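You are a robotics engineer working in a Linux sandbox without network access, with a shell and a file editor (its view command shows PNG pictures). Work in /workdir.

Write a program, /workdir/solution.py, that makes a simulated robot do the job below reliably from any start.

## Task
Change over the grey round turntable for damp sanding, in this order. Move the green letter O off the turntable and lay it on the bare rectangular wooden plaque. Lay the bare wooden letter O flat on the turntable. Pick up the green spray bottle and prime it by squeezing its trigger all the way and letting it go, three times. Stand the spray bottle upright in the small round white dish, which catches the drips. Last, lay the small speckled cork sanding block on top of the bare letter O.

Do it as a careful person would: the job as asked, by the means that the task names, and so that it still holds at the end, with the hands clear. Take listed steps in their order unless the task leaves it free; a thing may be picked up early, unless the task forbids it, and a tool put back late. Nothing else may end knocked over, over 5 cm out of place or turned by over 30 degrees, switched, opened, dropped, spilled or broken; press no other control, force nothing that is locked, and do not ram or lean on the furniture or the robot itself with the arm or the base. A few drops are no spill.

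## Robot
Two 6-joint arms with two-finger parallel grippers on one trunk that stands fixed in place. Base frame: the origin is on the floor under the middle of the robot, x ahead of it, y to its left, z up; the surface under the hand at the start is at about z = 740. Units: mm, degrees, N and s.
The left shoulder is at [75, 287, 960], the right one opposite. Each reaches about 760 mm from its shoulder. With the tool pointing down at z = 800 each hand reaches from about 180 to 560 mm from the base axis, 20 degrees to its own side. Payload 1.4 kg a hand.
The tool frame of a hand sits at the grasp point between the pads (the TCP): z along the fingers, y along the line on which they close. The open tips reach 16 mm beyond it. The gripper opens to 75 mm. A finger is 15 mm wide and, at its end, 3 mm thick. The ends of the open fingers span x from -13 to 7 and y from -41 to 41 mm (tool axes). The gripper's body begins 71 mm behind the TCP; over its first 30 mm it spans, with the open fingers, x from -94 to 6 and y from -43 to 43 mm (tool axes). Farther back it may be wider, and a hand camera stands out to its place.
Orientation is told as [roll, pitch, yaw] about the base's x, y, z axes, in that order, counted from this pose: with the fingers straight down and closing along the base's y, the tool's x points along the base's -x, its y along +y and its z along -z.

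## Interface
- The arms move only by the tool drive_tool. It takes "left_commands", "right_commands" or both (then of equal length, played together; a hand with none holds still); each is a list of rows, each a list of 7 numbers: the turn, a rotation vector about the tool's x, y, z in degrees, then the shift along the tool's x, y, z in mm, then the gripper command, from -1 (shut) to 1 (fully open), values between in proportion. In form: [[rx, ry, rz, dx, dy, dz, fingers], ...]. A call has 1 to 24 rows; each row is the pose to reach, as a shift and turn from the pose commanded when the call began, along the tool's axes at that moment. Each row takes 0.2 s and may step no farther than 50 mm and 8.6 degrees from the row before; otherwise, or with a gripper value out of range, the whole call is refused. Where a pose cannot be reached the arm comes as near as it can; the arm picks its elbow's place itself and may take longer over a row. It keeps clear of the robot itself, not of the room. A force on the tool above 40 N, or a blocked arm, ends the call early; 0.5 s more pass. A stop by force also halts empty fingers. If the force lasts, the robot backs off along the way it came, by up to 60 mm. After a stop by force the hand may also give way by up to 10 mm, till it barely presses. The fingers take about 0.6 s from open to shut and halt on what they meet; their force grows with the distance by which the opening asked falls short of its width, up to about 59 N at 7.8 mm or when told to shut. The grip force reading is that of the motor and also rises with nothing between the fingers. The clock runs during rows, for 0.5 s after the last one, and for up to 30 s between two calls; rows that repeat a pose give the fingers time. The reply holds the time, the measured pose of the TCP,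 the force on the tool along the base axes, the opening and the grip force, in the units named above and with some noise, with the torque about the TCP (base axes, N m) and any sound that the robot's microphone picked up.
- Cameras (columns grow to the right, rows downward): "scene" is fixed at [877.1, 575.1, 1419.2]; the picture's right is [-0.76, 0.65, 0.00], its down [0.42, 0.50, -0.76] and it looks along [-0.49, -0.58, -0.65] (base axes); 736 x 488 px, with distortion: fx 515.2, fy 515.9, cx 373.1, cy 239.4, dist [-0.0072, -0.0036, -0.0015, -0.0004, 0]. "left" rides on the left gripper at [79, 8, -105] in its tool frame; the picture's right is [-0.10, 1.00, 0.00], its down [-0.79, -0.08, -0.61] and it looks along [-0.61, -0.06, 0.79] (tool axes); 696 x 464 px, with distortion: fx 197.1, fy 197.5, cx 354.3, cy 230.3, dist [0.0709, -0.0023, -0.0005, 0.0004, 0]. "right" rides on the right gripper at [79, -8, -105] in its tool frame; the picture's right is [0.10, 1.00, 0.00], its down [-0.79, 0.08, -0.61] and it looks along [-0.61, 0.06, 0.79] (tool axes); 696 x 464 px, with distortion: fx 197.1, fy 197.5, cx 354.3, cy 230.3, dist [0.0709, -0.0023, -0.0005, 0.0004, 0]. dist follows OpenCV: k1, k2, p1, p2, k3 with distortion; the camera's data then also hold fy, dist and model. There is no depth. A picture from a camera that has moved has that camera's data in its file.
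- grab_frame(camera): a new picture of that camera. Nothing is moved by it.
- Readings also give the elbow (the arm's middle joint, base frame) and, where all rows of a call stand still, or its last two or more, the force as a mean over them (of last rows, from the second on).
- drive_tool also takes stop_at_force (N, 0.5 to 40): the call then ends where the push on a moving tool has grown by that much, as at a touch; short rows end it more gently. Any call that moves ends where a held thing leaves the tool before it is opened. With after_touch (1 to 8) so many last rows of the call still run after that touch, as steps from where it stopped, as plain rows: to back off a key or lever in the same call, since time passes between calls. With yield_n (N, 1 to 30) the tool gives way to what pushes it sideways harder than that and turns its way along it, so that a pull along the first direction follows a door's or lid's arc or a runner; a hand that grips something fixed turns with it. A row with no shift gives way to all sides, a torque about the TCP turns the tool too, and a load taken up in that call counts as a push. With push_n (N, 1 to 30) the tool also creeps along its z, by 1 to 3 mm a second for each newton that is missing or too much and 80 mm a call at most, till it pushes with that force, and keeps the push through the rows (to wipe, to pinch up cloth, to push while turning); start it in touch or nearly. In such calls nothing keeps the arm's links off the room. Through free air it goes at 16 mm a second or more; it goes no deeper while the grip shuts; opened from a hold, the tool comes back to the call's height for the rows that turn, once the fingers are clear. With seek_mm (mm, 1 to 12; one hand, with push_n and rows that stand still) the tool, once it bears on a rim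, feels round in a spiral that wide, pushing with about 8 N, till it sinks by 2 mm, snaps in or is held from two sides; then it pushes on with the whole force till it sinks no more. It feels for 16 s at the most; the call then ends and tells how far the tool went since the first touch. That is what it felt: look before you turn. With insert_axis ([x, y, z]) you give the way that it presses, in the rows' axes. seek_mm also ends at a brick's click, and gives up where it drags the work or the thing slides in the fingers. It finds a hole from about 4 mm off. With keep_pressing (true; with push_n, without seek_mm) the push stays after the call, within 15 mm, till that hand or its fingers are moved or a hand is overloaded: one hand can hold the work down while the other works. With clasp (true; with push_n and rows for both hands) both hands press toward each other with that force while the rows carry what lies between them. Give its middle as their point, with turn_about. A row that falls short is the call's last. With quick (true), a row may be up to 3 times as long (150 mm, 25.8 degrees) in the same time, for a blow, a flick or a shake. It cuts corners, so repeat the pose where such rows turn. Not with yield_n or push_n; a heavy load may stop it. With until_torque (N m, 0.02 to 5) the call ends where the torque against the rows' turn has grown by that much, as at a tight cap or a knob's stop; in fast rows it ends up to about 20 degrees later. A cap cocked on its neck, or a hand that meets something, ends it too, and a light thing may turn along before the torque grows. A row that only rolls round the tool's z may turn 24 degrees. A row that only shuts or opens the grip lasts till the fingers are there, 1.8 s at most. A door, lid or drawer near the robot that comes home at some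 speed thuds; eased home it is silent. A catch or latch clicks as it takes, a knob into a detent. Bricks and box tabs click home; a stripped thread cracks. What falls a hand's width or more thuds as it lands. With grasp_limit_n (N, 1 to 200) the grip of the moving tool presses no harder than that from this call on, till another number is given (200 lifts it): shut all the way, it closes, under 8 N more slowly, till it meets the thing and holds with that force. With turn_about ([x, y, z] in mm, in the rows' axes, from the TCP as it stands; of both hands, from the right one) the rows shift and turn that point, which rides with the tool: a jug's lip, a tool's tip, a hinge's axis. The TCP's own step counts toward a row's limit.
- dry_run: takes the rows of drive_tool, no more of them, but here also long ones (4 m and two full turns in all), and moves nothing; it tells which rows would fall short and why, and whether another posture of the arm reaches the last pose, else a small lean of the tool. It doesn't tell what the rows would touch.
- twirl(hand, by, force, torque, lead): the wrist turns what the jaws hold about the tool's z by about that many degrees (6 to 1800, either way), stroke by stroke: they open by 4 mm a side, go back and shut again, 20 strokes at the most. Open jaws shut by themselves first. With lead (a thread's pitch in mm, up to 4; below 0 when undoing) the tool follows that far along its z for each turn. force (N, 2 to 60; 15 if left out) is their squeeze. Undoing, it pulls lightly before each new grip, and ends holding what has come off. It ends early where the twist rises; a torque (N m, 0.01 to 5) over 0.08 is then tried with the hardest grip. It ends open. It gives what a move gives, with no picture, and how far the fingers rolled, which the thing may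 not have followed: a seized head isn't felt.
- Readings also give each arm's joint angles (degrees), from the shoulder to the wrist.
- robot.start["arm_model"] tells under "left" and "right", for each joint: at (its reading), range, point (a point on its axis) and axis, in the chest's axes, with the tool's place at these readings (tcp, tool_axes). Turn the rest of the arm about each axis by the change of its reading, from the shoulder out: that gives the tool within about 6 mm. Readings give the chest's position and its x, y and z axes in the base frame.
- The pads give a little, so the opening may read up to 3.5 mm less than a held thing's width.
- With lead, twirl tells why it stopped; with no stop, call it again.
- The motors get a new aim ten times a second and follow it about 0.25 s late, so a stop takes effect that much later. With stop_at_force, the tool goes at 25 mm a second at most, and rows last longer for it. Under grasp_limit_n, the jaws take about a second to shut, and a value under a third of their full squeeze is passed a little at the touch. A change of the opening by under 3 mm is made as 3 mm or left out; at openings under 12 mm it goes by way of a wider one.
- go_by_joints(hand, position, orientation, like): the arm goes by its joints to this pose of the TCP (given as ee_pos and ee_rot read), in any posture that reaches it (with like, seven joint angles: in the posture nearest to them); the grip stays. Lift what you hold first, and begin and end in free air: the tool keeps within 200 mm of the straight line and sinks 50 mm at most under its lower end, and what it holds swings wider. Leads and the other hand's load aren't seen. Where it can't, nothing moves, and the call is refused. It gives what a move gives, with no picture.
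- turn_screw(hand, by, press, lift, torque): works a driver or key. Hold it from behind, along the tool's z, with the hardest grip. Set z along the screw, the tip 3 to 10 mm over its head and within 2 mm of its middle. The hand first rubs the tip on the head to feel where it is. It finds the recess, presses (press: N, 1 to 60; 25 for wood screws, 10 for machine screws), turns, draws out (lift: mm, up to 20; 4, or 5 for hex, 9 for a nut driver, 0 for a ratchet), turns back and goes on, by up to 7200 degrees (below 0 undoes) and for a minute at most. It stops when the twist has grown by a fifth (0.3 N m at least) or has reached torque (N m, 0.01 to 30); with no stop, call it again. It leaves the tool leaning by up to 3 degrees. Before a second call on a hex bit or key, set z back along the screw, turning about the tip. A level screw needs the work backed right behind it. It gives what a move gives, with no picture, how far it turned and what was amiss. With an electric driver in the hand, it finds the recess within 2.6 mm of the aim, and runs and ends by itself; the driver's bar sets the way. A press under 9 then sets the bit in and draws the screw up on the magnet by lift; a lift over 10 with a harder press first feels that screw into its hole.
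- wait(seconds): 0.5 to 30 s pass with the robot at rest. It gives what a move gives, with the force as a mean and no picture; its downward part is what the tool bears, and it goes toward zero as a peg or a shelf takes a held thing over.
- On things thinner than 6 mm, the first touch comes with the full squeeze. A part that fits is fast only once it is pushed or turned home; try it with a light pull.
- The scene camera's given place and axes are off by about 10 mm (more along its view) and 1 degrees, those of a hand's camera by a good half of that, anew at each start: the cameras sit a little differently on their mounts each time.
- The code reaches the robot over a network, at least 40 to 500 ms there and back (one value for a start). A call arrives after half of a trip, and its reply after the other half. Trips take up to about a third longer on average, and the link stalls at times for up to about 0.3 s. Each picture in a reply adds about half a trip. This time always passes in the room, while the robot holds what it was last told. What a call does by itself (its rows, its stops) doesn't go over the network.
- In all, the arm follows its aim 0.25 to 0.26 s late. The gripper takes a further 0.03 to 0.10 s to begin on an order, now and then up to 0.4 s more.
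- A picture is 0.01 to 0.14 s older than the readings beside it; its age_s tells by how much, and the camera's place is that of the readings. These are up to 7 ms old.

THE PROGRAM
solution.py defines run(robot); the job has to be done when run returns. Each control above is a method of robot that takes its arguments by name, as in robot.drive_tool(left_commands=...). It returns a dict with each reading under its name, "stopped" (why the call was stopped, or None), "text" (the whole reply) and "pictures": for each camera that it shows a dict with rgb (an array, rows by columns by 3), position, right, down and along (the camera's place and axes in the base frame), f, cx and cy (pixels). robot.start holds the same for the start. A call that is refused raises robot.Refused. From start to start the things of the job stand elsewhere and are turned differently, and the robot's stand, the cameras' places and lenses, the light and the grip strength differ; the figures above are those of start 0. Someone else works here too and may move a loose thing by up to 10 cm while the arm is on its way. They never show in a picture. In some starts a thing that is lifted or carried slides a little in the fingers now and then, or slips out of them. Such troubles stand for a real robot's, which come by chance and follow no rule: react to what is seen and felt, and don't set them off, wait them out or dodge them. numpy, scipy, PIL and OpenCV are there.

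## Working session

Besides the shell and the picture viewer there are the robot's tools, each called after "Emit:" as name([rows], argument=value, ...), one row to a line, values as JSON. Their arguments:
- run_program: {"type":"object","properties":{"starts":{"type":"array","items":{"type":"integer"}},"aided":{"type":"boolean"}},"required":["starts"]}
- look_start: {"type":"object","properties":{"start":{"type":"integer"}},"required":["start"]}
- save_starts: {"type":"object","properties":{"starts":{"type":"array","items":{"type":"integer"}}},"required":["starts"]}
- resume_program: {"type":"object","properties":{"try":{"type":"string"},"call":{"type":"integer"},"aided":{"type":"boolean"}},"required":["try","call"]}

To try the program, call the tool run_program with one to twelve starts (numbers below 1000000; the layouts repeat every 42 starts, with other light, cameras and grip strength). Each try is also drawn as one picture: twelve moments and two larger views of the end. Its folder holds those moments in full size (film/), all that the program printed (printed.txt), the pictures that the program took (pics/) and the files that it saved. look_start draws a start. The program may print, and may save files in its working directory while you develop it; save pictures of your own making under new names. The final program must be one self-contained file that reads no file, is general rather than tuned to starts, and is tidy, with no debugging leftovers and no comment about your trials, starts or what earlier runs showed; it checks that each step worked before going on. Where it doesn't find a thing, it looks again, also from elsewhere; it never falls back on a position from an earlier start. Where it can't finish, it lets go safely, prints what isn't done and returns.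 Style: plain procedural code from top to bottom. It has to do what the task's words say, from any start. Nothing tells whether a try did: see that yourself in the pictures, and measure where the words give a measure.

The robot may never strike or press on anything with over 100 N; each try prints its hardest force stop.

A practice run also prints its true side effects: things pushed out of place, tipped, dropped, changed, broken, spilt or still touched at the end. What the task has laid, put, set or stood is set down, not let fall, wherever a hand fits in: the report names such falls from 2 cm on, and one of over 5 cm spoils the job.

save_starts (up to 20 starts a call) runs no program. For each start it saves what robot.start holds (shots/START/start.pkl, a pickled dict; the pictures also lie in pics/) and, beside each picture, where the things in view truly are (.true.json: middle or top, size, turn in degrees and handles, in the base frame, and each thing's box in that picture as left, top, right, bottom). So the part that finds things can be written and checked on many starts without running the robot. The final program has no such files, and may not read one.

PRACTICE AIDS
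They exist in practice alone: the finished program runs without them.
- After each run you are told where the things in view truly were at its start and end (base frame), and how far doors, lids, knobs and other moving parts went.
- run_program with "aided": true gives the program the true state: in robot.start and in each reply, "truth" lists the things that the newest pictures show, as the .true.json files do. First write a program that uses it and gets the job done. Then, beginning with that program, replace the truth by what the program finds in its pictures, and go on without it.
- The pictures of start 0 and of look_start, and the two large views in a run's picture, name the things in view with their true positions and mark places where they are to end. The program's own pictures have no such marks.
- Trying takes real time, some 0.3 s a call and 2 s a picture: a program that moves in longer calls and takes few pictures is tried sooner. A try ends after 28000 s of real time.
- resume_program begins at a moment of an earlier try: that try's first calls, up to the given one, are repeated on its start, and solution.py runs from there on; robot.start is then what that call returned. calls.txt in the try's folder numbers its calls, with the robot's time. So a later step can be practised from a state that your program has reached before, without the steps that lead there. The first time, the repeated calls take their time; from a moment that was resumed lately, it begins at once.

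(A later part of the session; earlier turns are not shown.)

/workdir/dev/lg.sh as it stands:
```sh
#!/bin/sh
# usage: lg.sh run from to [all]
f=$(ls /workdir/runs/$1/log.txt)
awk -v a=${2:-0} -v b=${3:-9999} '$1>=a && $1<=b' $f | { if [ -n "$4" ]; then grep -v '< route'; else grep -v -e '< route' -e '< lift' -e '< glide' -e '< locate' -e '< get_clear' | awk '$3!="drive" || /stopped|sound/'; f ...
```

View /tmp/a.png

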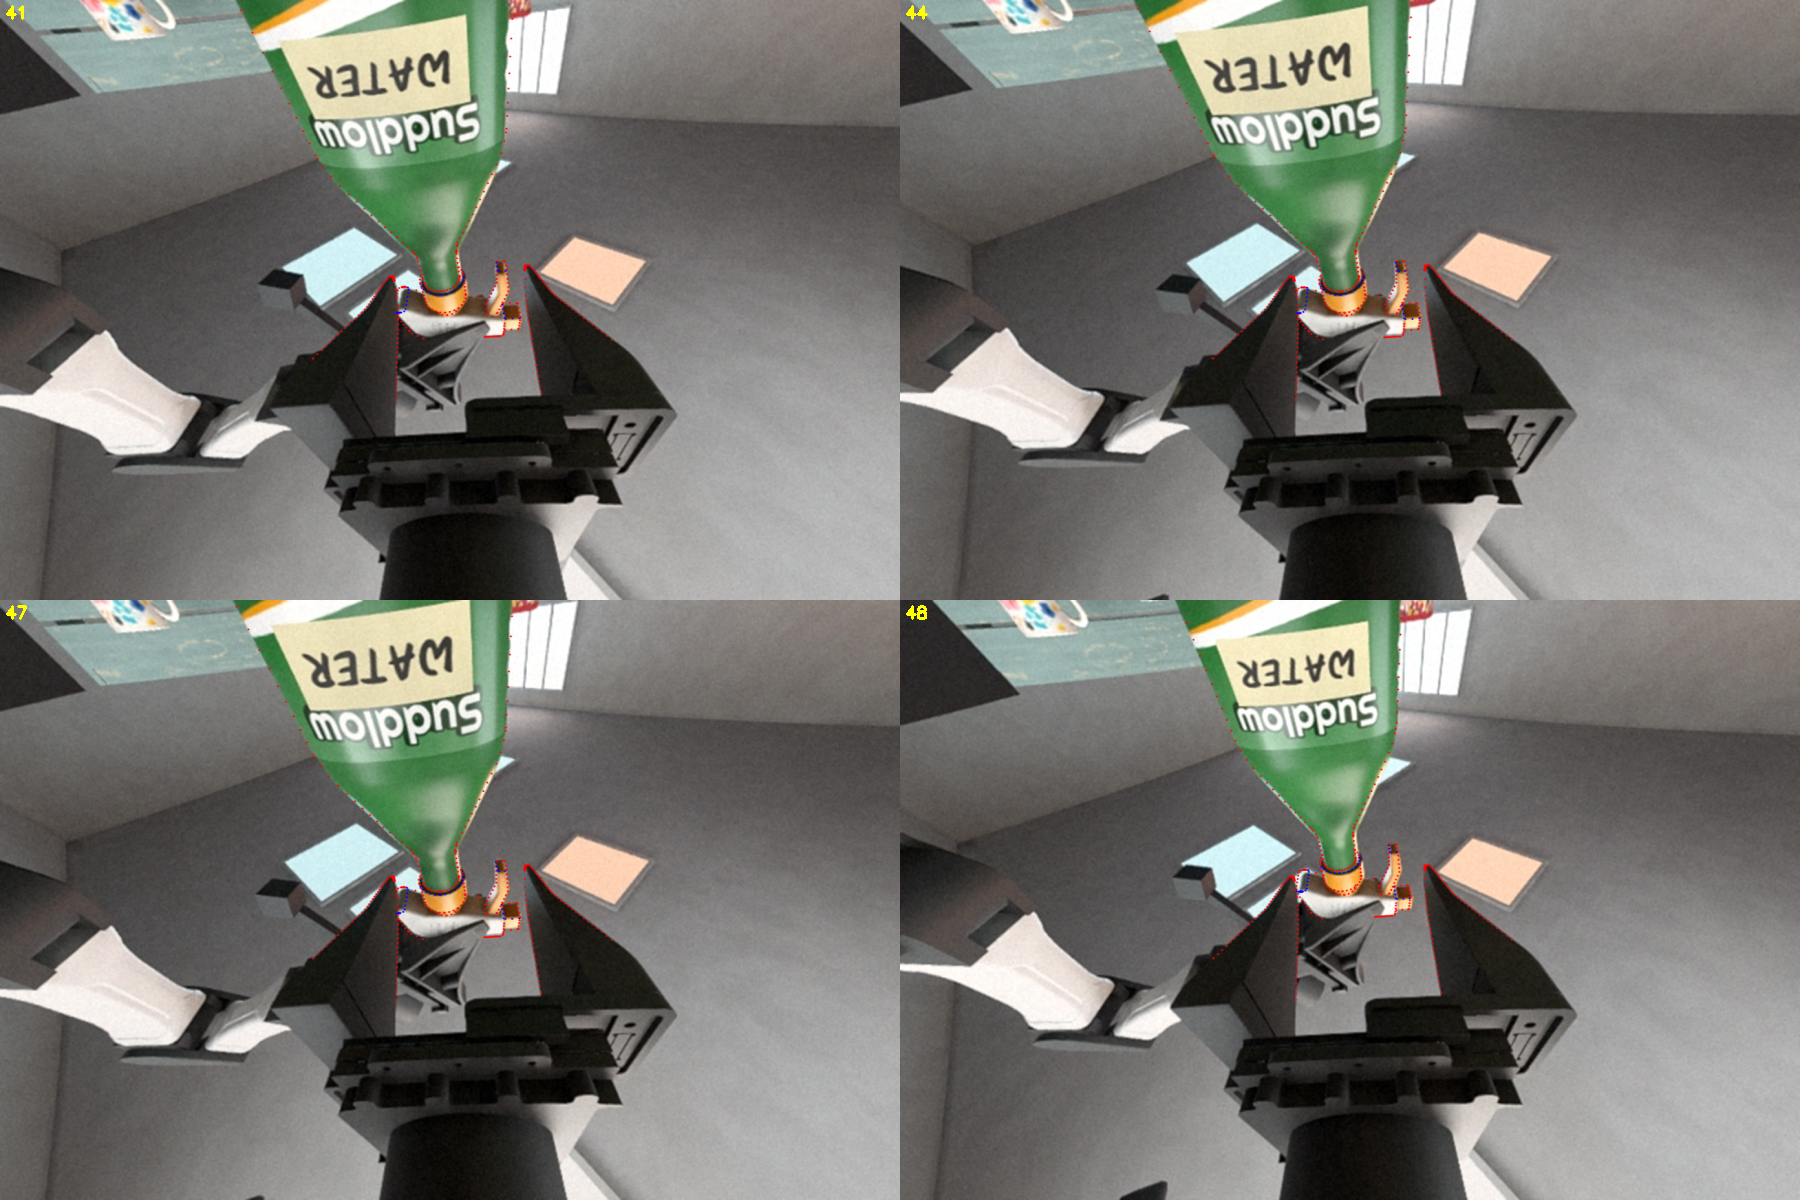

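```bash
cd /workdir; cp solution.py /tmp/solution_keep.py; cat > solution.py <<'E'
import numpy as np
def trig(robot):
    r=robot.grab_frame(camera='left'); t=r['truth']; t=t['things'] if isinstance(t,dict) else t
    d={x['name']:x for x in t}
    return d.get('small spray bottle trigger'), d.get('water mister',{}).get('centre'), d.get('water mister',{}).get('tilt')
def run(robot):
    print(robot.start['left_width'], robot.start['left_ee_pos'], trig(robot))
    for dx in (0,3,3,-12,-3,-3,-3,-3,-3):
        robot.drive_tool(left_commands=[[0,0,0,0,0,0,1]]*5)
        r0=robot.drive_tool(left_commands=[[0,0,0,dx,0,0,1]]*3)
        r=robot.drive_tool(left_commands=[[0,0,0,0,0,0,-1]]*6)
        t=trig(robot)
        print(dx, r0['left_ee_pos'], r['left_ee_pos'], r['left_width'], r['left_finger_force'], t[0] and t[0]['now'], t[1:])
E
```

```text
(no output)
```

Emit:
resume_program(try="021_start7", call=129, aided=true)

```text
start 7: the program ran to its end; ended at 364 s after 37 calls; force stops 0; side effects: mister is still touched; picture: runs/022_start7/film.png
truly, at the start (base frame, mm): ring letter middle [575.0, -247.0, 813.0], turned 127.0 degrees; bare plaque middle [665.0, -76.0, 749.0], turned 141.0 degrees; bare oh letter middle [389.0, -372.0, 755.0], turned -51.0 degrees; banding wheel top top [601.0, -233.0, 798.0], turned -135.0 degrees; water mister middle [389.0, 81.0, 852.0], turned -132.0 degrees; small spray bottle trigger middle [409.0, 104.0, 920.0], turned to -0.0 degrees (shut 0.0, open 20.0); mixing dish middle [563.0, 130.0, 754.0], turned 158.0 degrees; sanding block middle [446.0, -114.0, 755.0], turned -124.0 degrees; stencilled tee letter middle [222.0, -436.0, 755.0], turned -135.0 degrees; banding wheel head middle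 [601.0, -233.0, 792.0], turned to -0.0 degrees (shut 0.0, open 360.0); banding wheel middle [601.0, -233.0, 762.0], turned -135.0 degrees; mosaic letter middle [135.0, -527.0, 755.0], turned -135.0 degrees
truly, at the end (base frame, mm): ring letter middle [668.0, -62.0, 773.0], turned 85.0 degrees; bare plaque middle [666.0, -76.0, 749.0], turned 141.0 degrees; bare oh letter middle [601.0, -232.0, 813.0], turned -53.0 degrees; banding wheel top top [601.0, -233.0, 798.0], turned -139.0 degrees; water mister middle [443.0, -304.0, 908.0], turned -179.0 degrees; small spray bottle trigger middle [466.0, -304.0, 979.0], turned to -0.0 degrees (shut 0.0, open 20.0); mixing dish middle [563.0, 130.0, 754.0], turned 158.0 degrees; sanding block middle [446.0, -114.0, 755.0], turned -124.0 degrees; banding wheel head middle [601.0, -233.0, 792.0], turned to -4.2 degrees (shut 0.0, open 360.0); stencilled tee letter middle [222.0, -436.0, 755.0], turned -135.0 degrees; grey paintbrush middle [457.0, -603.0, 746.0], turned -57.0 degrees; plain mint letter middle [760.0, -378.0, 755.0], turned -55.0 degrees; mosaic letter middle [135.0, -527.0, 755.0], turned -135.0 degrees; jar lid middle [319.0, -695.0, 819.0], turned 160.0 degrees; sage paint jar middle [319.0, -695.0, 782.0], turned 160.0 degrees
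truly, parts that move: small spray bottle trigger turns from 0 (shut) to 20 (open) degrees: -0 at the start, -0 to 20 on the way, -0 at the end; banding wheel head turns from 0 (shut) to 360 (open) degrees: -0 at the start, -4.3 to -0 on the way, -4.2 at the end
41.1 [429.8, -309.1, 947.6] ({'name': 'small spray bottle trigger', 'centre': [457.0, -304.0, 980.0], 'handles': [[462.0, -304.0, 973.0]], 'moves': 'turns', 'axis': [-0.02, 1.0, 0.0], 'pivot': [460.0, -304.0, 1003.0], 'now': 20.0, 'shut_open': [0.0, 20.0]}, [439.0, -304.0, 910.0], 4)
0 [435.2, -307.6, 946.1] [429.7, -309.1, 946.4] 40.5 54.7 20.0 ([440.0, -304.0, 910.0], 4)
3 [434.8, -307.7, 945.5] [430.8, -309.8, 946.2] 40.8 54.6 20.0 ([441.0, -304.0, 910.0], 5)
3 [434.5, -308.8, 943.4] [431.0, -310.8, 942.5] 35.1 56.0 -0.0 ([444.0, -305.0, 910.0], 7)
-12 [430.1, -308.3, 934.7] [431.4, -308.1, 934.9] 42.6 55.6 -0.0 ([444.0, -304.0, 909.0], 7)
-3 [431.5, -308.1, 941.5] [430.2, -308.1, 941.8] 35.4 55.5 -0.0 ([444.0, -304.0, 909.0], 6)
-3 [430.3, -307.4, 943.9] [429.8, -307.6, 944.2] 33.0 56.0 -0.0 ([443.0, -304.0, 909.0], 6)
-3 [429.4, -306.8, 944.6] [429.9, -306.8, 944.9] 32.7 54.7 -0.0 ([443.0, -304.0, 909.0], 6)
-3 [426.5, -306.9, 945.8] [429.2, -305.9, 946.3] 30.9 56.0 -0.0 ([443.0, -304.0, 908.0], 6)
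-3 [423.0, -307.4, 949.5] [427.5, -306.2, 951.1] 30.9 56.1 -0.0 ([443.0, -304.0, 908.0], 6)
```

```bash
cd /workdir; cp /tmp/solution_keep.py solution.py; grep -n "^FINGER\b\|^FINGER =" -A3 src/a_geometry.py; grep -n "def pointing" -A8 src/a_geometry.py; for r in runs/01[1278]_* runs/021_*; do awk -v r=$r '/< travel/{t=$0} /drive/{pw=w; for(i=1;i<=NF;i++) if($i=="w") w=$(i+1)} /squeeze_trigger/{ if(!n++){match(t,/h-?[0-9]+ t[0-9]+/); printf "%s %s ", r, substr(t,RSTART,RLENGTH)} printf "%s ", pw} END{print ""}' $r/log.txt; done
```

```text
182:FINGER = [(z, x, 6, inner, outer, 0.1) for z, x, inner, outer in
183-          [(-63, -83, 4, 24), (-52, -70, 4, 24), (-43, -60, 3.8, 20), (-28, -44, 2.2, 13.7), (-14, -30, 1.1, 7.8),
184-           (-2, -20.3, 0.5, 5.6), (8, -10.5, 0.1, 3.9), (14, 2.7, 0.1, 2.1)]]
185-MIRRORED = [(z, x0, x1, -y1, -y0, r) for z, x0, x1, y0, y1, r in FINGER]
56:def pointing(position, heading, tilt, roll=0):
57-    """A tool pose whose fingers lean from straight down towards a heading."""
58-    return pose(position, turn("ZY", np.stack(np.broadcast_arrays(heading, -tilt), -1)) @ DOWN @ turn("z", roll))
59-
60-
61-def level(T, height):
62-    """A pose stood upright at a height, with its heading kept."""
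63-    return pose([*T[:2, 3], height], turn("z", np.degrees(np.arctan2(T[1, 0], T[0, 0]))))
64-
runs/011_start0 h90 t91 51.2 51.0 50.7 


runs/011_start3 h89 t59 64.1 64.1 32.8 48.6 52.2 51.8 
runs/011_start5 h91 t95 64.0 47.1 51.9 51.7 
runs/011_start6 h74 t90 51.4 51.4 64.1 49.0 
runs/012_start1 h90 t97 50.9 50.9 50.4 
runs/012_start2 h90 t60 51.0 50.8 50.8 
runs/012_start3 h90 t60 51.1 51.1 51.1 
runs/012_start4 h91 t70 49.4 50.0 50.5 
runs/017_start0 h75 t96 51.0 51.0 51.0 

runs/017_start19 h74 t90 46.6 47.4 47.2 

runs/017_start34 h15 t95 51.3 51.3 51.3 
runs/017_start4 h91 t60 50.2 50.6 50.2 
runs/018_start10 h-17 t61 50.7 50.7 50.0 
runs/018_start12 h29 t96 51.1 51.1 50.8 
runs/018_start13 h15 t96 50.8 51.0 50.5 
runs/018_start14 h60 t101 49.8 50.0 49.8 
runs/018_start15 h90 t71 47.9 48.2 48.2 
runs/018_start16 h105 t60 50.4 50.4 50.4 
runs/018_start36 h-89 t96 50.6 51.2 51.2 
runs/018_start37 h60 t102 50.7 51.3 51.7 
runs/018_start41 h90 t90 51.0 51.0 51.0 
runs/021_start10 h-32 t60 50.7 50.0 50.0 
runs/021_start24 h30 t90 51.1 50.9 50.8 
runs/021_start29 h15 t96 50.8 50.5 50.4 
runs/021_start31 h-30 t70 50.1 50.1 49.9 
runs/021_start5 h75 t96 48.4 48.4 47.7 
runs/021_start7 h-89 t102 46.5 41.1 40.8 49.5 49.2 
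runs/021_start8 h103 t96 51.0 51.3 51.3 
runs/021_start9 h59 t96 51.0 51.0 51.0 awk: fatal: cannot open file `runs/018_start24/log.txt' for reading: No such file or directory
awk: fatal: cannot open file `runs/018_start29/log.txt' for reading: No such file or directory
awk: fatal: cannot open file `runs/018_start31/log.txt' for reading: No such file or directory
```

```bash
cd /workdir; ls runs/022_start7/pics; python - <<'E'
import cv2,glob,numpy as np
fs=sorted(glob.glob('runs/022_start7/pics/*left.png'))
print(fs)
ims=[cv2.resize(cv2.imread(f)[130:330,230:480],None,fx=2.4,fy=2.4,interpolation=cv2.INTER_CUBIC) for f in fs[-10:-1]]
cv2.imwrite('/tmp/a.png',np.vstack([np.hstack(ims[i:i+3]) for i in (0,3,6)]))
E
```

```text
163_left.json
163_left.png
168_left.json
168_left.png
172_left.json
172_left.png
177_left.json
177_left.png
181_left.json
181_left.png
186_left.json
186_left.png
190_left.json
190_left.png
194_left.json
194_left.png
199_left.json
199_left.png
203_left.json
203_left.png
['runs/022_start7/pics/163_left.png', 'runs/022_start7/pics/168_left.png', 'runs/022_start7/pics/172_left.png', 'runs/022_start7/pics/177_left.png', 'runs/022_start7/pics/181_left.png', 'runs/022_start7/pics/186_left.png', 'runs/022_start7/pics/190_left.png', 'runs/022_start7/pics/194_left.png', 'runs/022_start7/pics/199_left.png', 'runs/022_start7/pics/203_left.png']
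```

View /tmp/a.png

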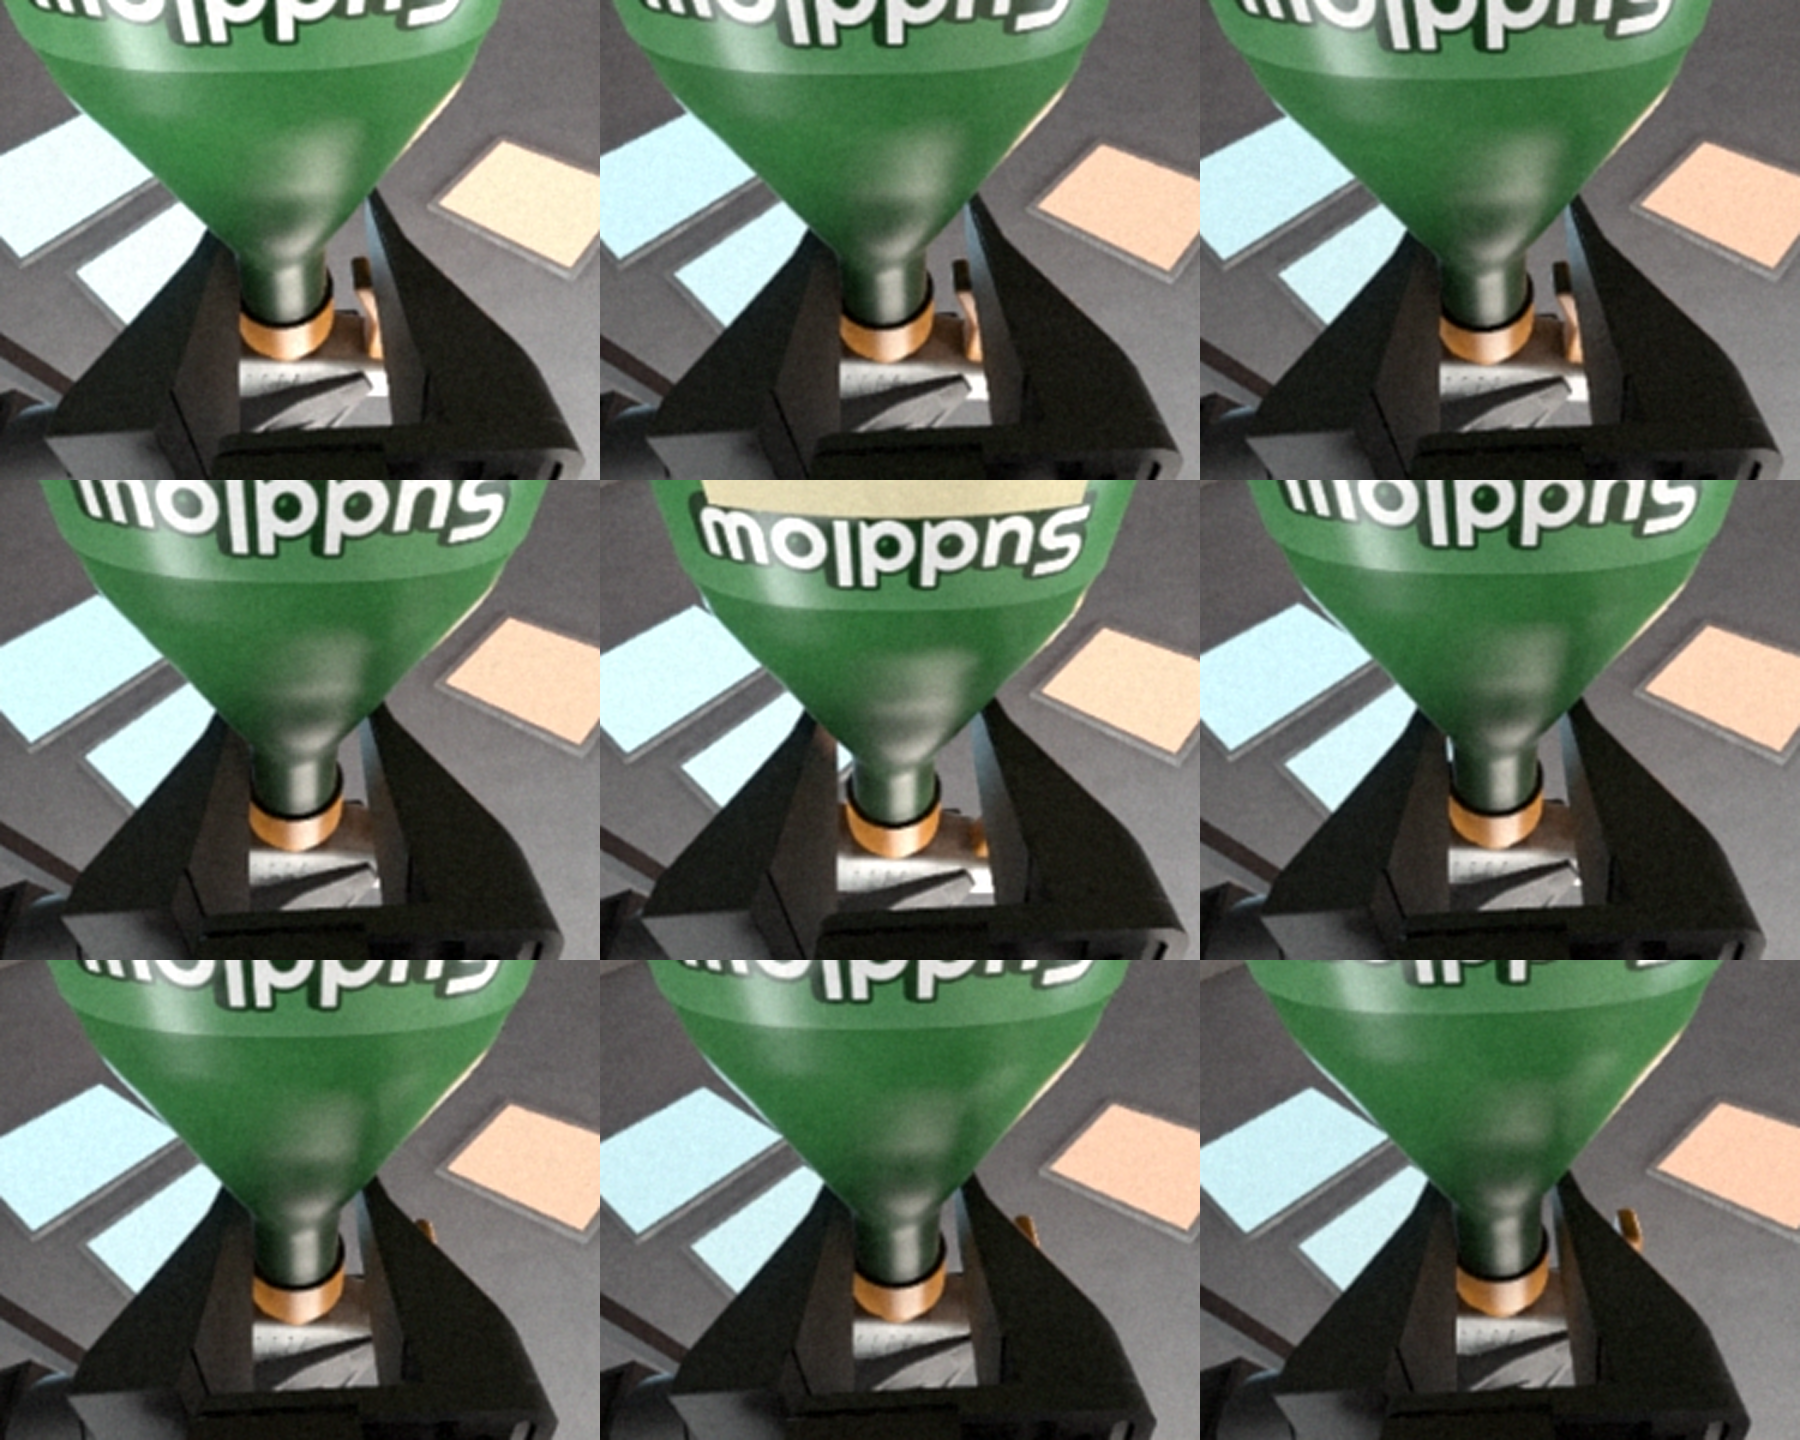

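```bash
cd /workdir; grep -n -A2 "^SQUEEZES" runs/011_start3/solution.py runs/012_start1/solution.py | cut -c1-220; W=200 dev/lg.sh 011_start5 0 999 all | grep -B14 -A3 -m1 squeeze_trigger; W=200 dev/lg.sh 011_start6 0 999 all | grep -B4 -A1 "squeeze_trigger" | head -24;  W=200 dev/lg.sh 017_start19 0 999 all | grep -B9 -A3 -m1 squeeze_trigger
```

```text
runs/011_start3/solution.py:982:SQUEEZES = np.array([pointing([-15.5, 0, height], heading, tilt, roll) for heading in (90, -90)
runs/011_start3/solution.py-983-                     for height, roll, tilts in ((147, 0, (90, 96, 102)), (163, 180, (60, 70, 80, 90))) for tilt in tilts])
runs/011_start3/solution.py-984-OPEN_HAND = np.concatenate([apply(T, cloud(shape, 8)) for shape, T in
--
runs/012_start1/solution.py:1017:SQUEEZES = np.array([pointing([-15.5, 0, height], heading, tilt, roll) @ pose([0, 0, 4]) for heading in (90, -90)
runs/012_start1/solution.py-1018-                     for height, roll, tilts in ((147, 0, (90, 96, 102)), (163, 180, (60, 70, 80, 90))) for tilt in tilts])
runs/012_start1/solution.py-1019-OPEN_HAND = np.concatenate([apply(T, cloud(shape, 8)) for shape, T in
217 528.9 < travel [left] [556.7 180.9 998.3] h1 t64 miss [4.4 -1.5 10.7]
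218 528.9 look#68 scene bot | tur gre bot bar dis blo | (-5,2,-0) bot(2,-3,5 t1/1)
220 537.2 drive r 24 [657.4 -277.3 1034.3] w 75.0 f 0.1 [-6.7 0. -1.4] 
221 541.7 drive r 19 [568. 117. 966.5] w 75.0 f 0.1 [-6.4 -2.1 3.4] 
221 541.7 < travel [right] [562.9 108.9 947.2] h91 t95 miss [3. -2.9 7. ]
222 541.7 look#69 right bot? | | (-5,2,-0) bot(3,-2,4 t1/2)
223 544.5 drive r 5 [562.8 151.4 960.7] w 75.0 f 0.1 [-10.2 -6.1 3.6] 
223 544.5 < glide [right] miss [-1.6 -1.1 -1.5] 0.5deg
224 544.5 look#70 right bot? | | (-5,2,-0) bot(3,-2,4 t1/2)
224 544.5 < home_in [right] miss [-1.5 -0.3 -1.2] 0.5deg
225 548.3 drive r 10 [563.3 191.1 964.9] w 75.0 f 0.0 [-14.4 -9. 2.3] 
225 548.3 < glide [right] miss [-0.1 1.1 -1.7] 0.3deg
226 549.4 drive r 2 [562.8 191.5 965.4] w 64.0 f 0.2 [-8.5 -5.7 1.8] 
227 551.0 drive r 2 [556.6 192.4 957. ] w 56.5 f 6.9 [-1.2 0.7 -0.3] stopped in row 2 (right hand): the held thing left the tool; the comma 
227 551.0 !! squeeze_trigger RuntimeError(the right arm stopped: stopped in row 2 (right hand): the held thing left the tool; the commanded pose is now the measured one)
228 552.3 drive r 2 [557.1 192.1 957. ] w 75.0 f 0.1 [-0.6 -0.1 0.2] 
229 554.9 drive r 9 [557.9 122.9 945.4] w 75.0 f 0.0 [8.1 5.2 -3. ] 
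229 554.9 < glide [right] miss [-1. 0.5 -4.2] 0.7deg
130 280.8 drive r 2 [394.9 49.9 930.9] w 63.6 f 0.0 [-2.6 -0.6 1.5] 
131 281.9 drive r 2 [393.3 50.9 931.1] w 58.1 f 9.1 [1.1 -0.9 0.8] 
132 283.7 drive r 5 [389.5 52.2 930. ] w 51.4 f 58.8 [3.2 0.4 1.5] 
133 285.4 drive r 5 [395.9 50. 930. ] w 74.9 f 0.0 [-2.3 -2. 1.6] 
133 285.4 < squeeze_trigger [right] True
134 286.9 drive r 2 [395. 51. 930.5] w 64.1 f 0.0 [-1.9 -2.2 1. ] 
135 288.0 drive r 2 [392.1 52.5 930.5] w 58.3 f 9.0 [0.9 0.4 1.1] 
136 289.8 drive r 5 [389.5 53.2 930.1] w 51.4 f 59.5 [3.7 0.4 0.1] 
137 291.6 drive r 5 [395.1 51.3 929.4] w 74.9 f 0.2 [-1.6 -0.8 -0.1] 
137 291.6 < squeeze_trigger [right] True
138 293.0 drive r 2 [394.8 51.5 929.5] w 64.1 f 0.4 [-1.4 0. 0.1] 
139 294.2 drive r 2 [391.4 53.2 929.7] w 56.9 f 9.4 [2.1 0.8 -0.4] stopped in row 2 (right hand): the held thing left the tool; the comma 
139 294.2 !! squeeze_trigger RuntimeError(the right arm stopped: stopped in row 2 (right hand): the held thing left the tool; the commanded pose is now the measured one)
140 295.5 drive r 2 [391.1 52.2 926.3] w 74.9 f 0.0 [-0.4 0.3 0.4] 
--
155 332.5 drive r 2 [395.6 51.2 926.8] w 64.1 f 0.0 [-1.9 -1.5 1.2] 
156 333.6 drive r 2 [393.8 52.9 926.6] w 58.3 f 7.1 [2.5 -1.9 0.2] 
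157 335.4 drive r 5 [390. 54.2 925.5] w 49.0 f 56.7 [2.1 0.1 1.1] 
158 337.2 drive r 5 [393.9 51.8 926.1] w 74.9 f 0.0 [-2.5 -1. 1.3] 
158 337.2 < squeeze_trigger [right] True
159 339.7 drive r 9 [372.3 -15.8 928.3] w 74.9 f 0.1 [4.7 1.8 -3.2] 
223 413.0 look#67 right bot? | | (0,2,-0) bot(0,-0,1 t0/0)
224 415.1 drive r 4 [476.7 19.9 944.2] w 74.9 f 0.0 [-0.6 -1.4 1.8] 
224 415.1 < glide [right] miss [-1. 0.4 -0.5] 0.3deg
225 415.1 look#68 right bot | bot | (0,2,-0) bot(0,-1,1 t0/0)
225 415.1 < home_in [right] miss [-1.1 0.7 -1.1] 0.5deg
226 418.7 drive r 11 [489.5 59.5 943.5] w 74.9 f 0.0 [-3.5 -2.6 1.2] 
226 418.7 < glide [right] miss [0.3 -0.6 -2. ] 0.3deg
227 420.7 drive r 6 [487.9 61. 940.5] w 46.6 f 49.7 [-2.9 -2.3 0.7] 
228 422.7 drive r 6 [490.8 60.1 941. ] w 74.6 f 0.0 [-1.6 -1.5 1.6] 
228 422.7 < squeeze_trigger [right] True
229 424.6 drive r 6 [488.7 61.1 940.5] w 47.4 f 50.5 [-0.3 -1.8 1.7] 
230 426.6 drive r 6 [492.8 59.1 940.3] w 75.0 f 0.0 [-1.2 -0.6 1. ] 
230 426.6 < squeeze_trigger [right] True
```

```bash
cd /workdir; for r in 021_start24 021_start10; do W=200 dev/lg.sh $r 0 999 all | grep -B8 -m1 squeeze_trigger; done; cat > solution.py <<'E'
import numpy as np
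from scipy.spatial.transform import Rotation
def trig(robot,h):
    r=robot.grab_frame(camera=h); t=r['truth']; t=t['things'] if isinstance(t,dict) else t
    d={x['name']:x for x in t}
    g=d.get('small spray bottle trigger',{})
    return g.get('now'), g.get('pivot'), d.get('water mister',{}).get('tilt')
def run(robot):
    h='left' if robot.start['left_width']>60 else 'right'
    def go(rows): return robot.drive_tool(**{h+'_commands':rows})
    R=Rotation.from_euler('xyz',robot.start[h+'_ee_rot'],degrees=True).as_matrix()@np.diag([-1,1,-1])
    up=R.T@[0,0,1]
    for dz in (0,4,4,4,4,4,4):
        r0=go([[0,0,0,*(dz*up).tolist(),1]]*3)
        r=go([[0,0,0,0,0,0,-1]]*6)
        t=trig(robot,h)
        r2=go([[0,0,0,0,0,0,1]]*6)
        print(dz, r0[h+'_ee_pos'], r[h+'_ee_pos'], r[h+'_width'], t, r2[h+'_width'], trig(robot,h))
E
```

```text
103 233.1 look#42 right bot | bot | (-0,4,-0) bot(-0,-2,4 t1/0)
104 234.6 drive r 1 [450.7 113. 932.8] w 75.0 f 0.1 [2.1 3. -5.8] 
104 234.6 < glide [right] miss [-0.1 0.4 -2.4] 0.7deg
104 234.6 < home_in [right] miss [-0.1 0.4 -2.4] 0.7deg
105 237.4 drive r 11 [486.9 132.4 933. ] w 75.0 f 0.1 [-3.6 -4. 1.3] 
105 237.4 < glide [right] miss [-0.3 -1.1 -2.6] 0.5deg
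106 239.4 drive r 6 [488.6 130.3 931.7] w 51.1 f 57.6 [-3.3 -2.8 0.7] 
107 241.4 drive r 6 [487.1 133. 932.8] w 75.0 f 0.1 [-2.8 -2.9 1.2] 
107 241.4 < squeeze_trigger [right] True
211 363.9 drive r 4 [335.2 -153.2 975.4] w 74.7 f 0.1 [-0.4 5.3 -0.3] 
211 363.9 < glide [right] miss [-0.8 0.1 -2. ] 0.2deg
212 363.9 look#50 right bot | bot dis blo | (0,2,1) bot(0,0,3 t1/1)
212 363.9 < home_in [right] miss [-0.2 -0.5 -2.3] 0.2deg
213 368.2 drive r 11 [366.8 -172.2 955.9] w 74.7 f 0.1 [-0.6 0.4 2.1] 
213 368.2 < glide [right] miss [-0.2 -0.1 -0.7] 0.4deg
214 370.4 drive r 6 [365. -175.5 953.1] w 50.7 f 55.3 [-0.6 -5.2 0.3] 
215 372.6 drive r 6 [366.7 -173.1 952.6] w 74.7 f 0.0 [-0.7 -2.2 0.1] 
215 372.6 < squeeze_trigger [right] True
```

Emit:
resume_program(try="021_start7", call=126, aided=true)

```text
start 7: the program ran to its end; ended at 347 s after 35 calls; force stops 0; side effects: mister is still touched; mister trigger is still touched; picture: runs/023_start7/film.png
truly, at the start (base frame, mm): ring letter middle [575.0, -247.0, 813.0], turned 127.0 degrees; bare plaque middle [665.0, -76.0, 749.0], turned 141.0 degrees; bare oh letter middle [389.0, -372.0, 755.0], turned -51.0 degrees; banding wheel top top [601.0, -233.0, 798.0], turned -135.0 degrees; water mister middle [389.0, 81.0, 852.0], turned -132.0 degrees; small spray bottle trigger middle [409.0, 104.0, 920.0], turned to -0.0 degrees (shut 0.0, open 20.0); mixing dish middle [563.0, 130.0, 754.0], turned 158.0 degrees; sanding block middle [446.0, -114.0, 755.0], turned -124.0 degrees; stencilled tee letter middle [222.0, -436.0, 755.0], turned -135.0 degrees; banding wheel head middle [601.0, -233.0, 792.0], turned to -0.0 degrees (shut 0.0, open 360.0); banding wheel middle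 [601.0, -233.0, 762.0], turned -135.0 degrees; mosaic letter middle [135.0, -527.0, 755.0], turned -135.0 degrees
truly, at the end (base frame, mm): ring letter middle [668.0, -62.0, 773.0], turned 85.0 degrees; bare plaque middle [666.0, -76.0, 749.0], turned 141.0 degrees; bare oh letter middle [601.0, -232.0, 813.0], turned -53.0 degrees; banding wheel top top [601.0, -233.0, 798.0], turned -139.0 degrees; water mister middle [445.0, -309.0, 914.0], turned 180.0 degrees; small spray bottle trigger middle [469.0, -308.0, 985.0], turned to -0.0 degrees (shut 0.0, open 20.0); mixing dish middle [563.0, 130.0, 754.0], turned 158.0 degrees; sanding block middle [446.0, -114.0, 755.0], turned -124.0 degrees; banding wheel head middle [601.0, -233.0, 792.0], turned to -4.2 degrees (shut 0.0, open 360.0); stencilled tee letter middle [222.0, -436.0, 755.0], turned -135.0 degrees; grey paintbrush middle [457.0, -603.0, 746.0], turned -57.0 degrees; plain mint letter middle [760.0, -378.0, 755.0], turned -55.0 degrees; mosaic letter middle [135.0, -527.0, 755.0], turned -135.0 degrees; jar lid middle [319.0, -695.0, 819.0], turned 160.0 degrees; sage paint jar middle [319.0, -695.0, 782.0], turned 160.0 degrees
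truly, parts that move: small spray bottle trigger turns from 0 (shut) to 20 (open) degrees: -0 at the start, -0 to 20 on the way, -0 at the end; banding wheel head turns from 0 (shut) to 360 (open) degrees: -0 at the start, -4.3 to -0 on the way, -4.2 at the end
0 [432.0, -307.6, 950.3] [428.4, -308.9, 949.8] 46.2 (20.0, [459.0, -302.0, 1001.0], 2) 75.0 (-0.0, [458.0, -301.0, 999.0], 2)
4 [433.6, -308.3, 949.6] [430.6, -309.0, 947.3] 40.8 (20.0, [460.0, -304.0, 1003.0], 4) 75.0 (-0.0, [458.0, -302.0, 1000.0], 3)
4 [434.2, -308.0, 945.9] [430.4, -309.3, 947.5] 40.8 (20.0, [460.0, -304.0, 1003.0], 4) 75.0 (-0.0, [458.0, -302.0, 999.0], 3)
4 [433.3, -308.5, 945.8] [430.2, -309.3, 946.3] 40.8 (20.0, [459.0, -304.0, 1002.0], 4) 75.0 (-0.0, [458.0, -302.0, 1000.0], 4)
4 [433.8, -308.5, 945.6] [430.2, -309.8, 946.9] 34.2 (-0.0, [461.0, -305.0, 1005.0], 5) 75.0 (-0.0, [461.0, -305.0, 1005.0], 5)
4 [430.7, -309.4, 947.5] [430.1, -309.7, 947.6] 33.3 (-0.0, [461.0, -305.0, 1005.0], 5) 75.0 (-0.0, [462.0, -306.0, 1006.0], 6)
4 [427.2, -310.5, 948.4] [430.1, -309.8, 949.3] 31.2 (-0.0, [461.0, -306.0, 1005.0], 5) 75.0 (-0.0, [462.0, -308.0, 1007.0], 6)
```

```bash
cd /workdir; cp /tmp/solution_keep.py solution.py; ls runs/023_start7/film; python - <<'E'
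import cv2,glob,numpy as np
fs=sorted(glob.glob('runs/023_start7/pics/*left.png'))
ims=[cv2.resize(cv2.imread(f)[150:400,150:500],None,fx=1.7,fy=1.7,interpolation=cv2.INTER_CUBIC) for f in [fs[i] for i in (0,1,3,7,9,13)]]
cv2.imwrite('/tmp/a.png',np.vstack([np.hstack(ims[i:i+3]) for i in (0,3)]))
E
```

```text
00_0s.png
01_25s.png
02_51s.png
03_73s.png
04_96s.png
05_114s.png
06_143s.png
07_173s.png
08_203s.png
09_239s.png
10_298s.png
11_347s.png
```

View /tmp/a.png

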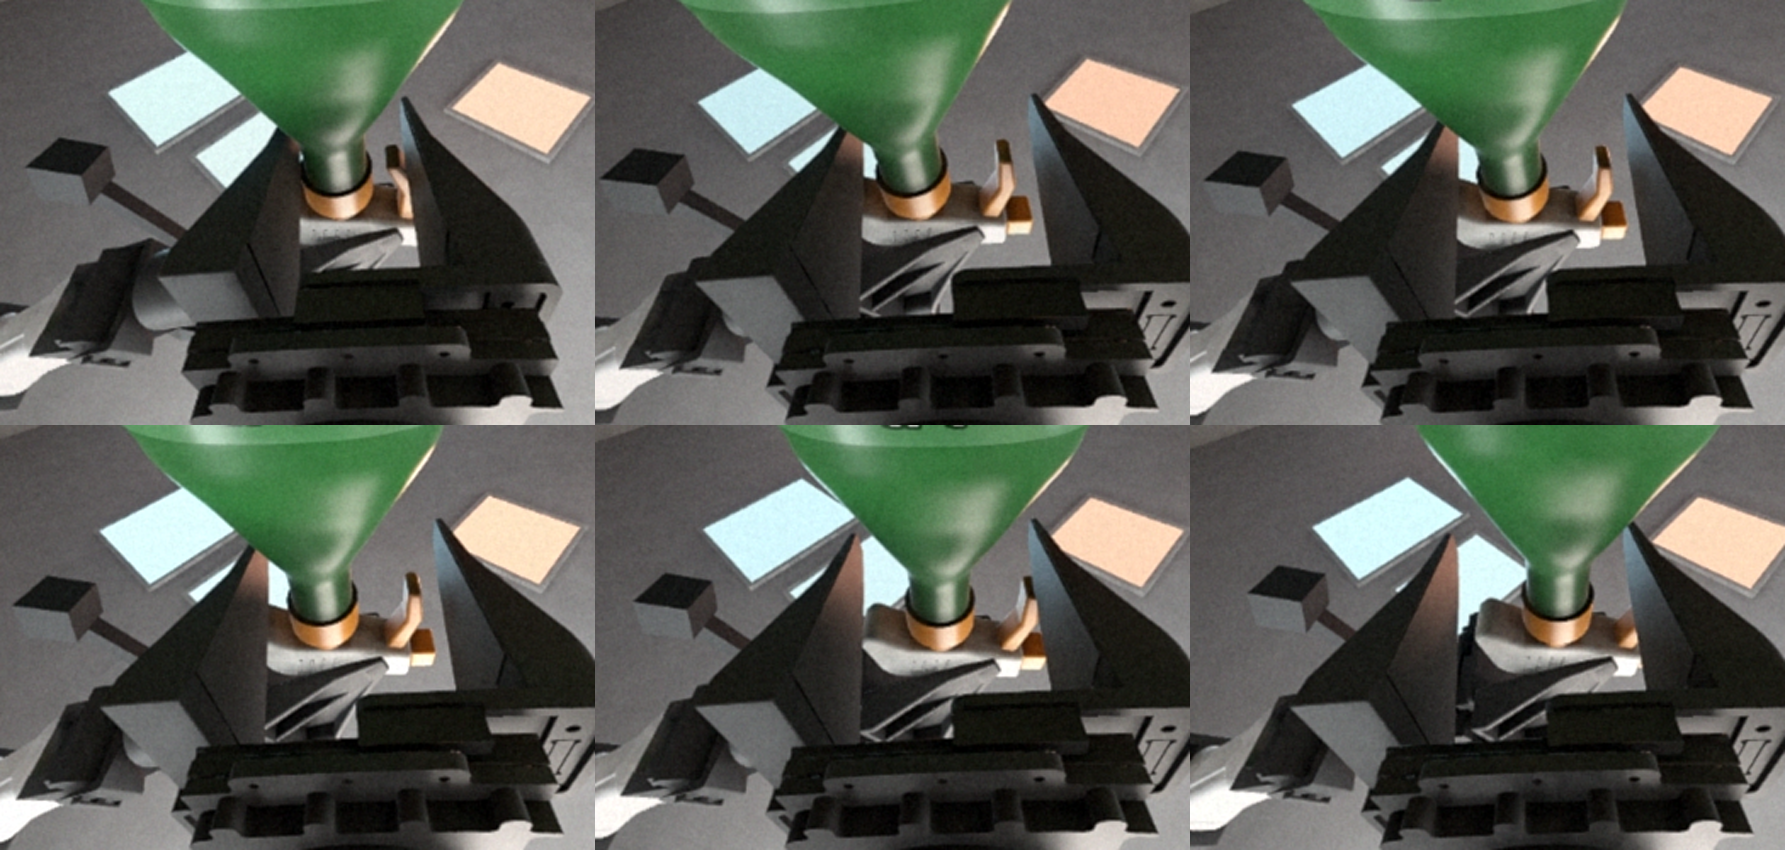

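```bash
cd /workdir; cat > solution.py <<'E'
import numpy as np
from scipy.spatial.transform import Rotation
def run(robot):
    h='left'
    def go(rows): return robot.drive_tool(**{h+'_commands':rows})
    R=Rotation.from_euler('xyz',robot.start[h+'_ee_rot'],degrees=True).as_matrix()@np.diag([-1,1,-1])
    up=R.T@[0,0,1]
    print(up, robot.start['left_joint angles'], robot.start['right_joint angles'], robot.start['right_ee_pos'])
    print(robot.dry_run(left_commands=[[0,0,0,*(k*up).tolist(),1] for k in (4,8,16,24)])['text'][:600])
    for dz in (4,4,4,4,4,-10,-10):
        r0=go([[0,0,0,*(dz*up).tolist(),1]]*3)
        print(dz, r0[h+'_ee_pos'], r0[h+'_ee_rot'], r0['left_contact_force'], r0['right_ee_pos'], r0['text'][:90].replace('\n',' '))
    r=go([[0,0,0,0,0,0,-1]]*6); print(r['text'][:330])
    r=go([[0,0,0,0,0,0,1]]*6); print(r['text'][:330])
    for dz in (4,4,4,4,4,4):
        r0=go([[0,0,0,*(dz*up).tolist(),1]]*3)
        print(dz, r0[h+'_ee_pos'], r0[h+'_ee_rot'], r0['left_contact_force'], r0['right_ee_pos'])
E
```

```text
(no output)
```

Emit:
resume_program(try="021_start7", call=126, aided=true)

```text
start 7: the program ran to its end; ended at 316 s after 16 calls; force stops 0; side effects: mister trigger was pressed out of turn; mister is still touched; picture: runs/024_start7/film.png
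truly, at the start (base frame, mm): ring letter middle [575.0, -247.0, 813.0], turned 127.0 degrees; bare plaque middle [665.0, -76.0, 749.0], turned 141.0 degrees; bare oh letter middle [389.0, -372.0, 755.0], turned -51.0 degrees; banding wheel top top [601.0, -233.0, 798.0], turned -135.0 degrees; water mister middle [389.0, 81.0, 852.0], turned -132.0 degrees; small spray bottle trigger middle [409.0, 104.0, 920.0], turned to -0.0 degrees (shut 0.0, open 20.0); mixing dish middle [563.0, 130.0, 754.0], turned 158.0 degrees; sanding block middle [446.0, -114.0, 755.0], turned -124.0 degrees; stencilled tee letter middle [222.0, -436.0, 755.0], turned -135.0 degrees; banding wheel head middle [601.0, -233.0, 792.0], turned to -0.0 degrees (shut 0.0, open 360.0); banding wheel middle [601.0, -233.0, 762.0], turned -135.0 degrees; mosaic letter middle [135.0, -527.0, 755.0], turned -135.0 degrees
truly, at the end (base frame, mm): ring letter middle [668.0, -62.0, 773.0], turned 85.0 degrees; bare plaque middle [666.0, -76.0, 749.0], turned 141.0 degrees; bare oh letter middle [601.0, -232.0, 813.0], turned -53.0 degrees; banding wheel top top [601.0, -233.0, 798.0], turned -139.0 degrees; water mister middle [433.0, -301.0, 907.0], turned -178.0 degrees; small spray bottle trigger middle [462.0, -300.0, 976.0], turned to -0.0 degrees (shut 0.0, open 20.0); mixing dish middle [563.0, 130.0, 754.0], turned 158.0 degrees; sanding block middle [446.0, -114.0, 755.0], turned -124.0 degrees; banding wheel head middle [601.0, -233.0, 792.0], turned to -4.2 degrees (shut 0.0, open 360.0); stencilled tee letter middle [222.0, -436.0, 755.0], turned -135.0 degrees; grey paintbrush middle [457.0, -603.0, 746.0], turned -57.0 degrees; plain mint letter middle [760.0, -378.0, 755.0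], turned -55.0 degrees; mosaic letter middle [135.0, -527.0, 755.0], turned -135.0 degrees; jar lid middle [319.0, -695.0, 819.0], turned 160.0 degrees; sage paint jar middle [319.0, -695.0, 782.0], turned 160.0 degrees
truly, parts that move: small spray bottle trigger turns from 0 (shut) to 20 (open) degrees: -0 at the start, -0 to 20 on the way, -0 at the end; banding wheel head turns from 0 (shut) to 360 (open) degrees: -0 at the start, -4.2 to -0 on the way, -4.2 at the end
36.5, -301.5, 1013.8]
every row is in reach
4 [432.1, -307.6, 949.0] [161.2, -76.8, 110.1] [0.0, 1.7, -0.7] [436.6, -301.5, 1013.8] time_s: 290.9 left_ee_pos: [432.1, -307.6, 949.0] left_ee_rot: [161.2, -76.8, 110.1] left_
4 [431.9, -307.9, 947.8] [161.8, -77.2, 109.5] [1.4, -0.4, -0.9] [436.6, -301.6, 1013.9] time_s: 292.6 left_ee_pos: [431.9, -307.9, 947.8] left_ee_rot: [161.8, -77.2, 109.5] left_
4 [432.0, -307.8, 946.6] [162.5, -77.5, 108.9] [2.8, -1.3, -2.0] [436.7, -301.6, 1013.9] time_s: 294.2 left_ee_pos: [432.0, -307.8, 946.6] left_ee_rot: [162.5, -77.5, 108.9] left_
4 [432.0, -308.0, 947.0] [163.0, -77.8, 108.3] [3.7, -3.6, -1.4] [436.7, -301.6, 1014.0] time_s: 295.8 left_ee_pos: [432.0, -308.0, 947.0] left_ee_rot: [163.0, -77.8, 108.3] left_
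4 [432.0, -308.3, 951.3] [162.9, -77.8, 108.4] [2.6, -2.3, -3.7] [436.7, -301.6, 1014.0] time_s: 297.5 left_ee_pos: [432.0, -308.3, 951.3] left_ee_rot: [162.9, -77.8, 108.4] left_
-10 [431.8, -308.4, 951.3] [162.7, -77.7, 108.7] [-1.0, 1.7, 1.2] [436.7, -301.6, 1014.1] time_s: 299.1 left_ee_pos: [431.8, -308.4, 951.3] left_ee_rot: [162.7, -77.7, 108.7] left_
-10 [431.6, -308.3, 951.4] [161.7, -77.1, 109.6] [-5.0, 5.2, 2.0] [436.8, -301.6, 1014.1] time_s: 300.8 left_ee_pos: [431.6, -308.3, 951.4] left_ee_rot: [161.7, -77.1, 109.6] left_
time_s: 303.2
left_ee_pos: [428.8, -308.7, 951.3]
left_ee_rot: [168.2, -77.2, 102.6]
left_contact_force: [-4.2, 5.9, 2.5]
left_mean force: [-5.52, 6.72, 2.7]
left_ft_torque: [-0.1, 0.32, -0.1]
left_width: 47.7
left_finger_force: 55.2
left_joint angles: [50.1, 71.2, 0.0, 57.6, -54.9, 51.7, 7.4]
left_elbow: [233.0, 93.0, 1044.9]
r
time_s: 305.8
left_ee_pos: [434.3, -308.2, 951.2]
left_ee_rot: [163.8, -76.9, 108.4]
left_contact_force: [-3.0, 4.9, 2.5]
left_mean force: [-3.34, 4.1, 1.93]
left_ft_torque: [-0.01, 0.07, 0.03]
left_width: 74.7
left_finger_force: 0.0
left_joint angles: [50.0, 71.3, 0.0, 57.6, -54.7, 52.9, 6.0]
left_elbow: [233.0, 93.0, 1044.9]
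r
4 [434.2, -308.3, 951.5] [163.7, -76.9, 108.5] [-0.8, 1.8, 0.8] [437.4, -301.3, 1015.0]
4 [434.2, -308.4, 951.5] [163.8, -77.0, 108.4] [0.3, -0.2, -0.2] [437.4, -301.3, 1015.0]
4 [434.1, -308.5, 950.7] [164.2, -77.2, 108.0] [1.5, -0.7, -0.9] [437.4, -301.3, 1015.0]
4 [434.2, -308.6, 949.5] [165.0, -77.6, 107.2] [3.0, -3.7, -2.6] [437.4, -301.3, 1015.0]
4 [434.2, -308.9, 952.1] [165.1, -77.7, 107.1] [2.8, -2.7, -1.9] [437.4, -301.3, 1015.0]
4 [434.0, -308.9, 956.0] [165.1, -77.7, 107.1] [2.9, -3.1, -2.8] [437.4, -301.3, 1015.1]
```

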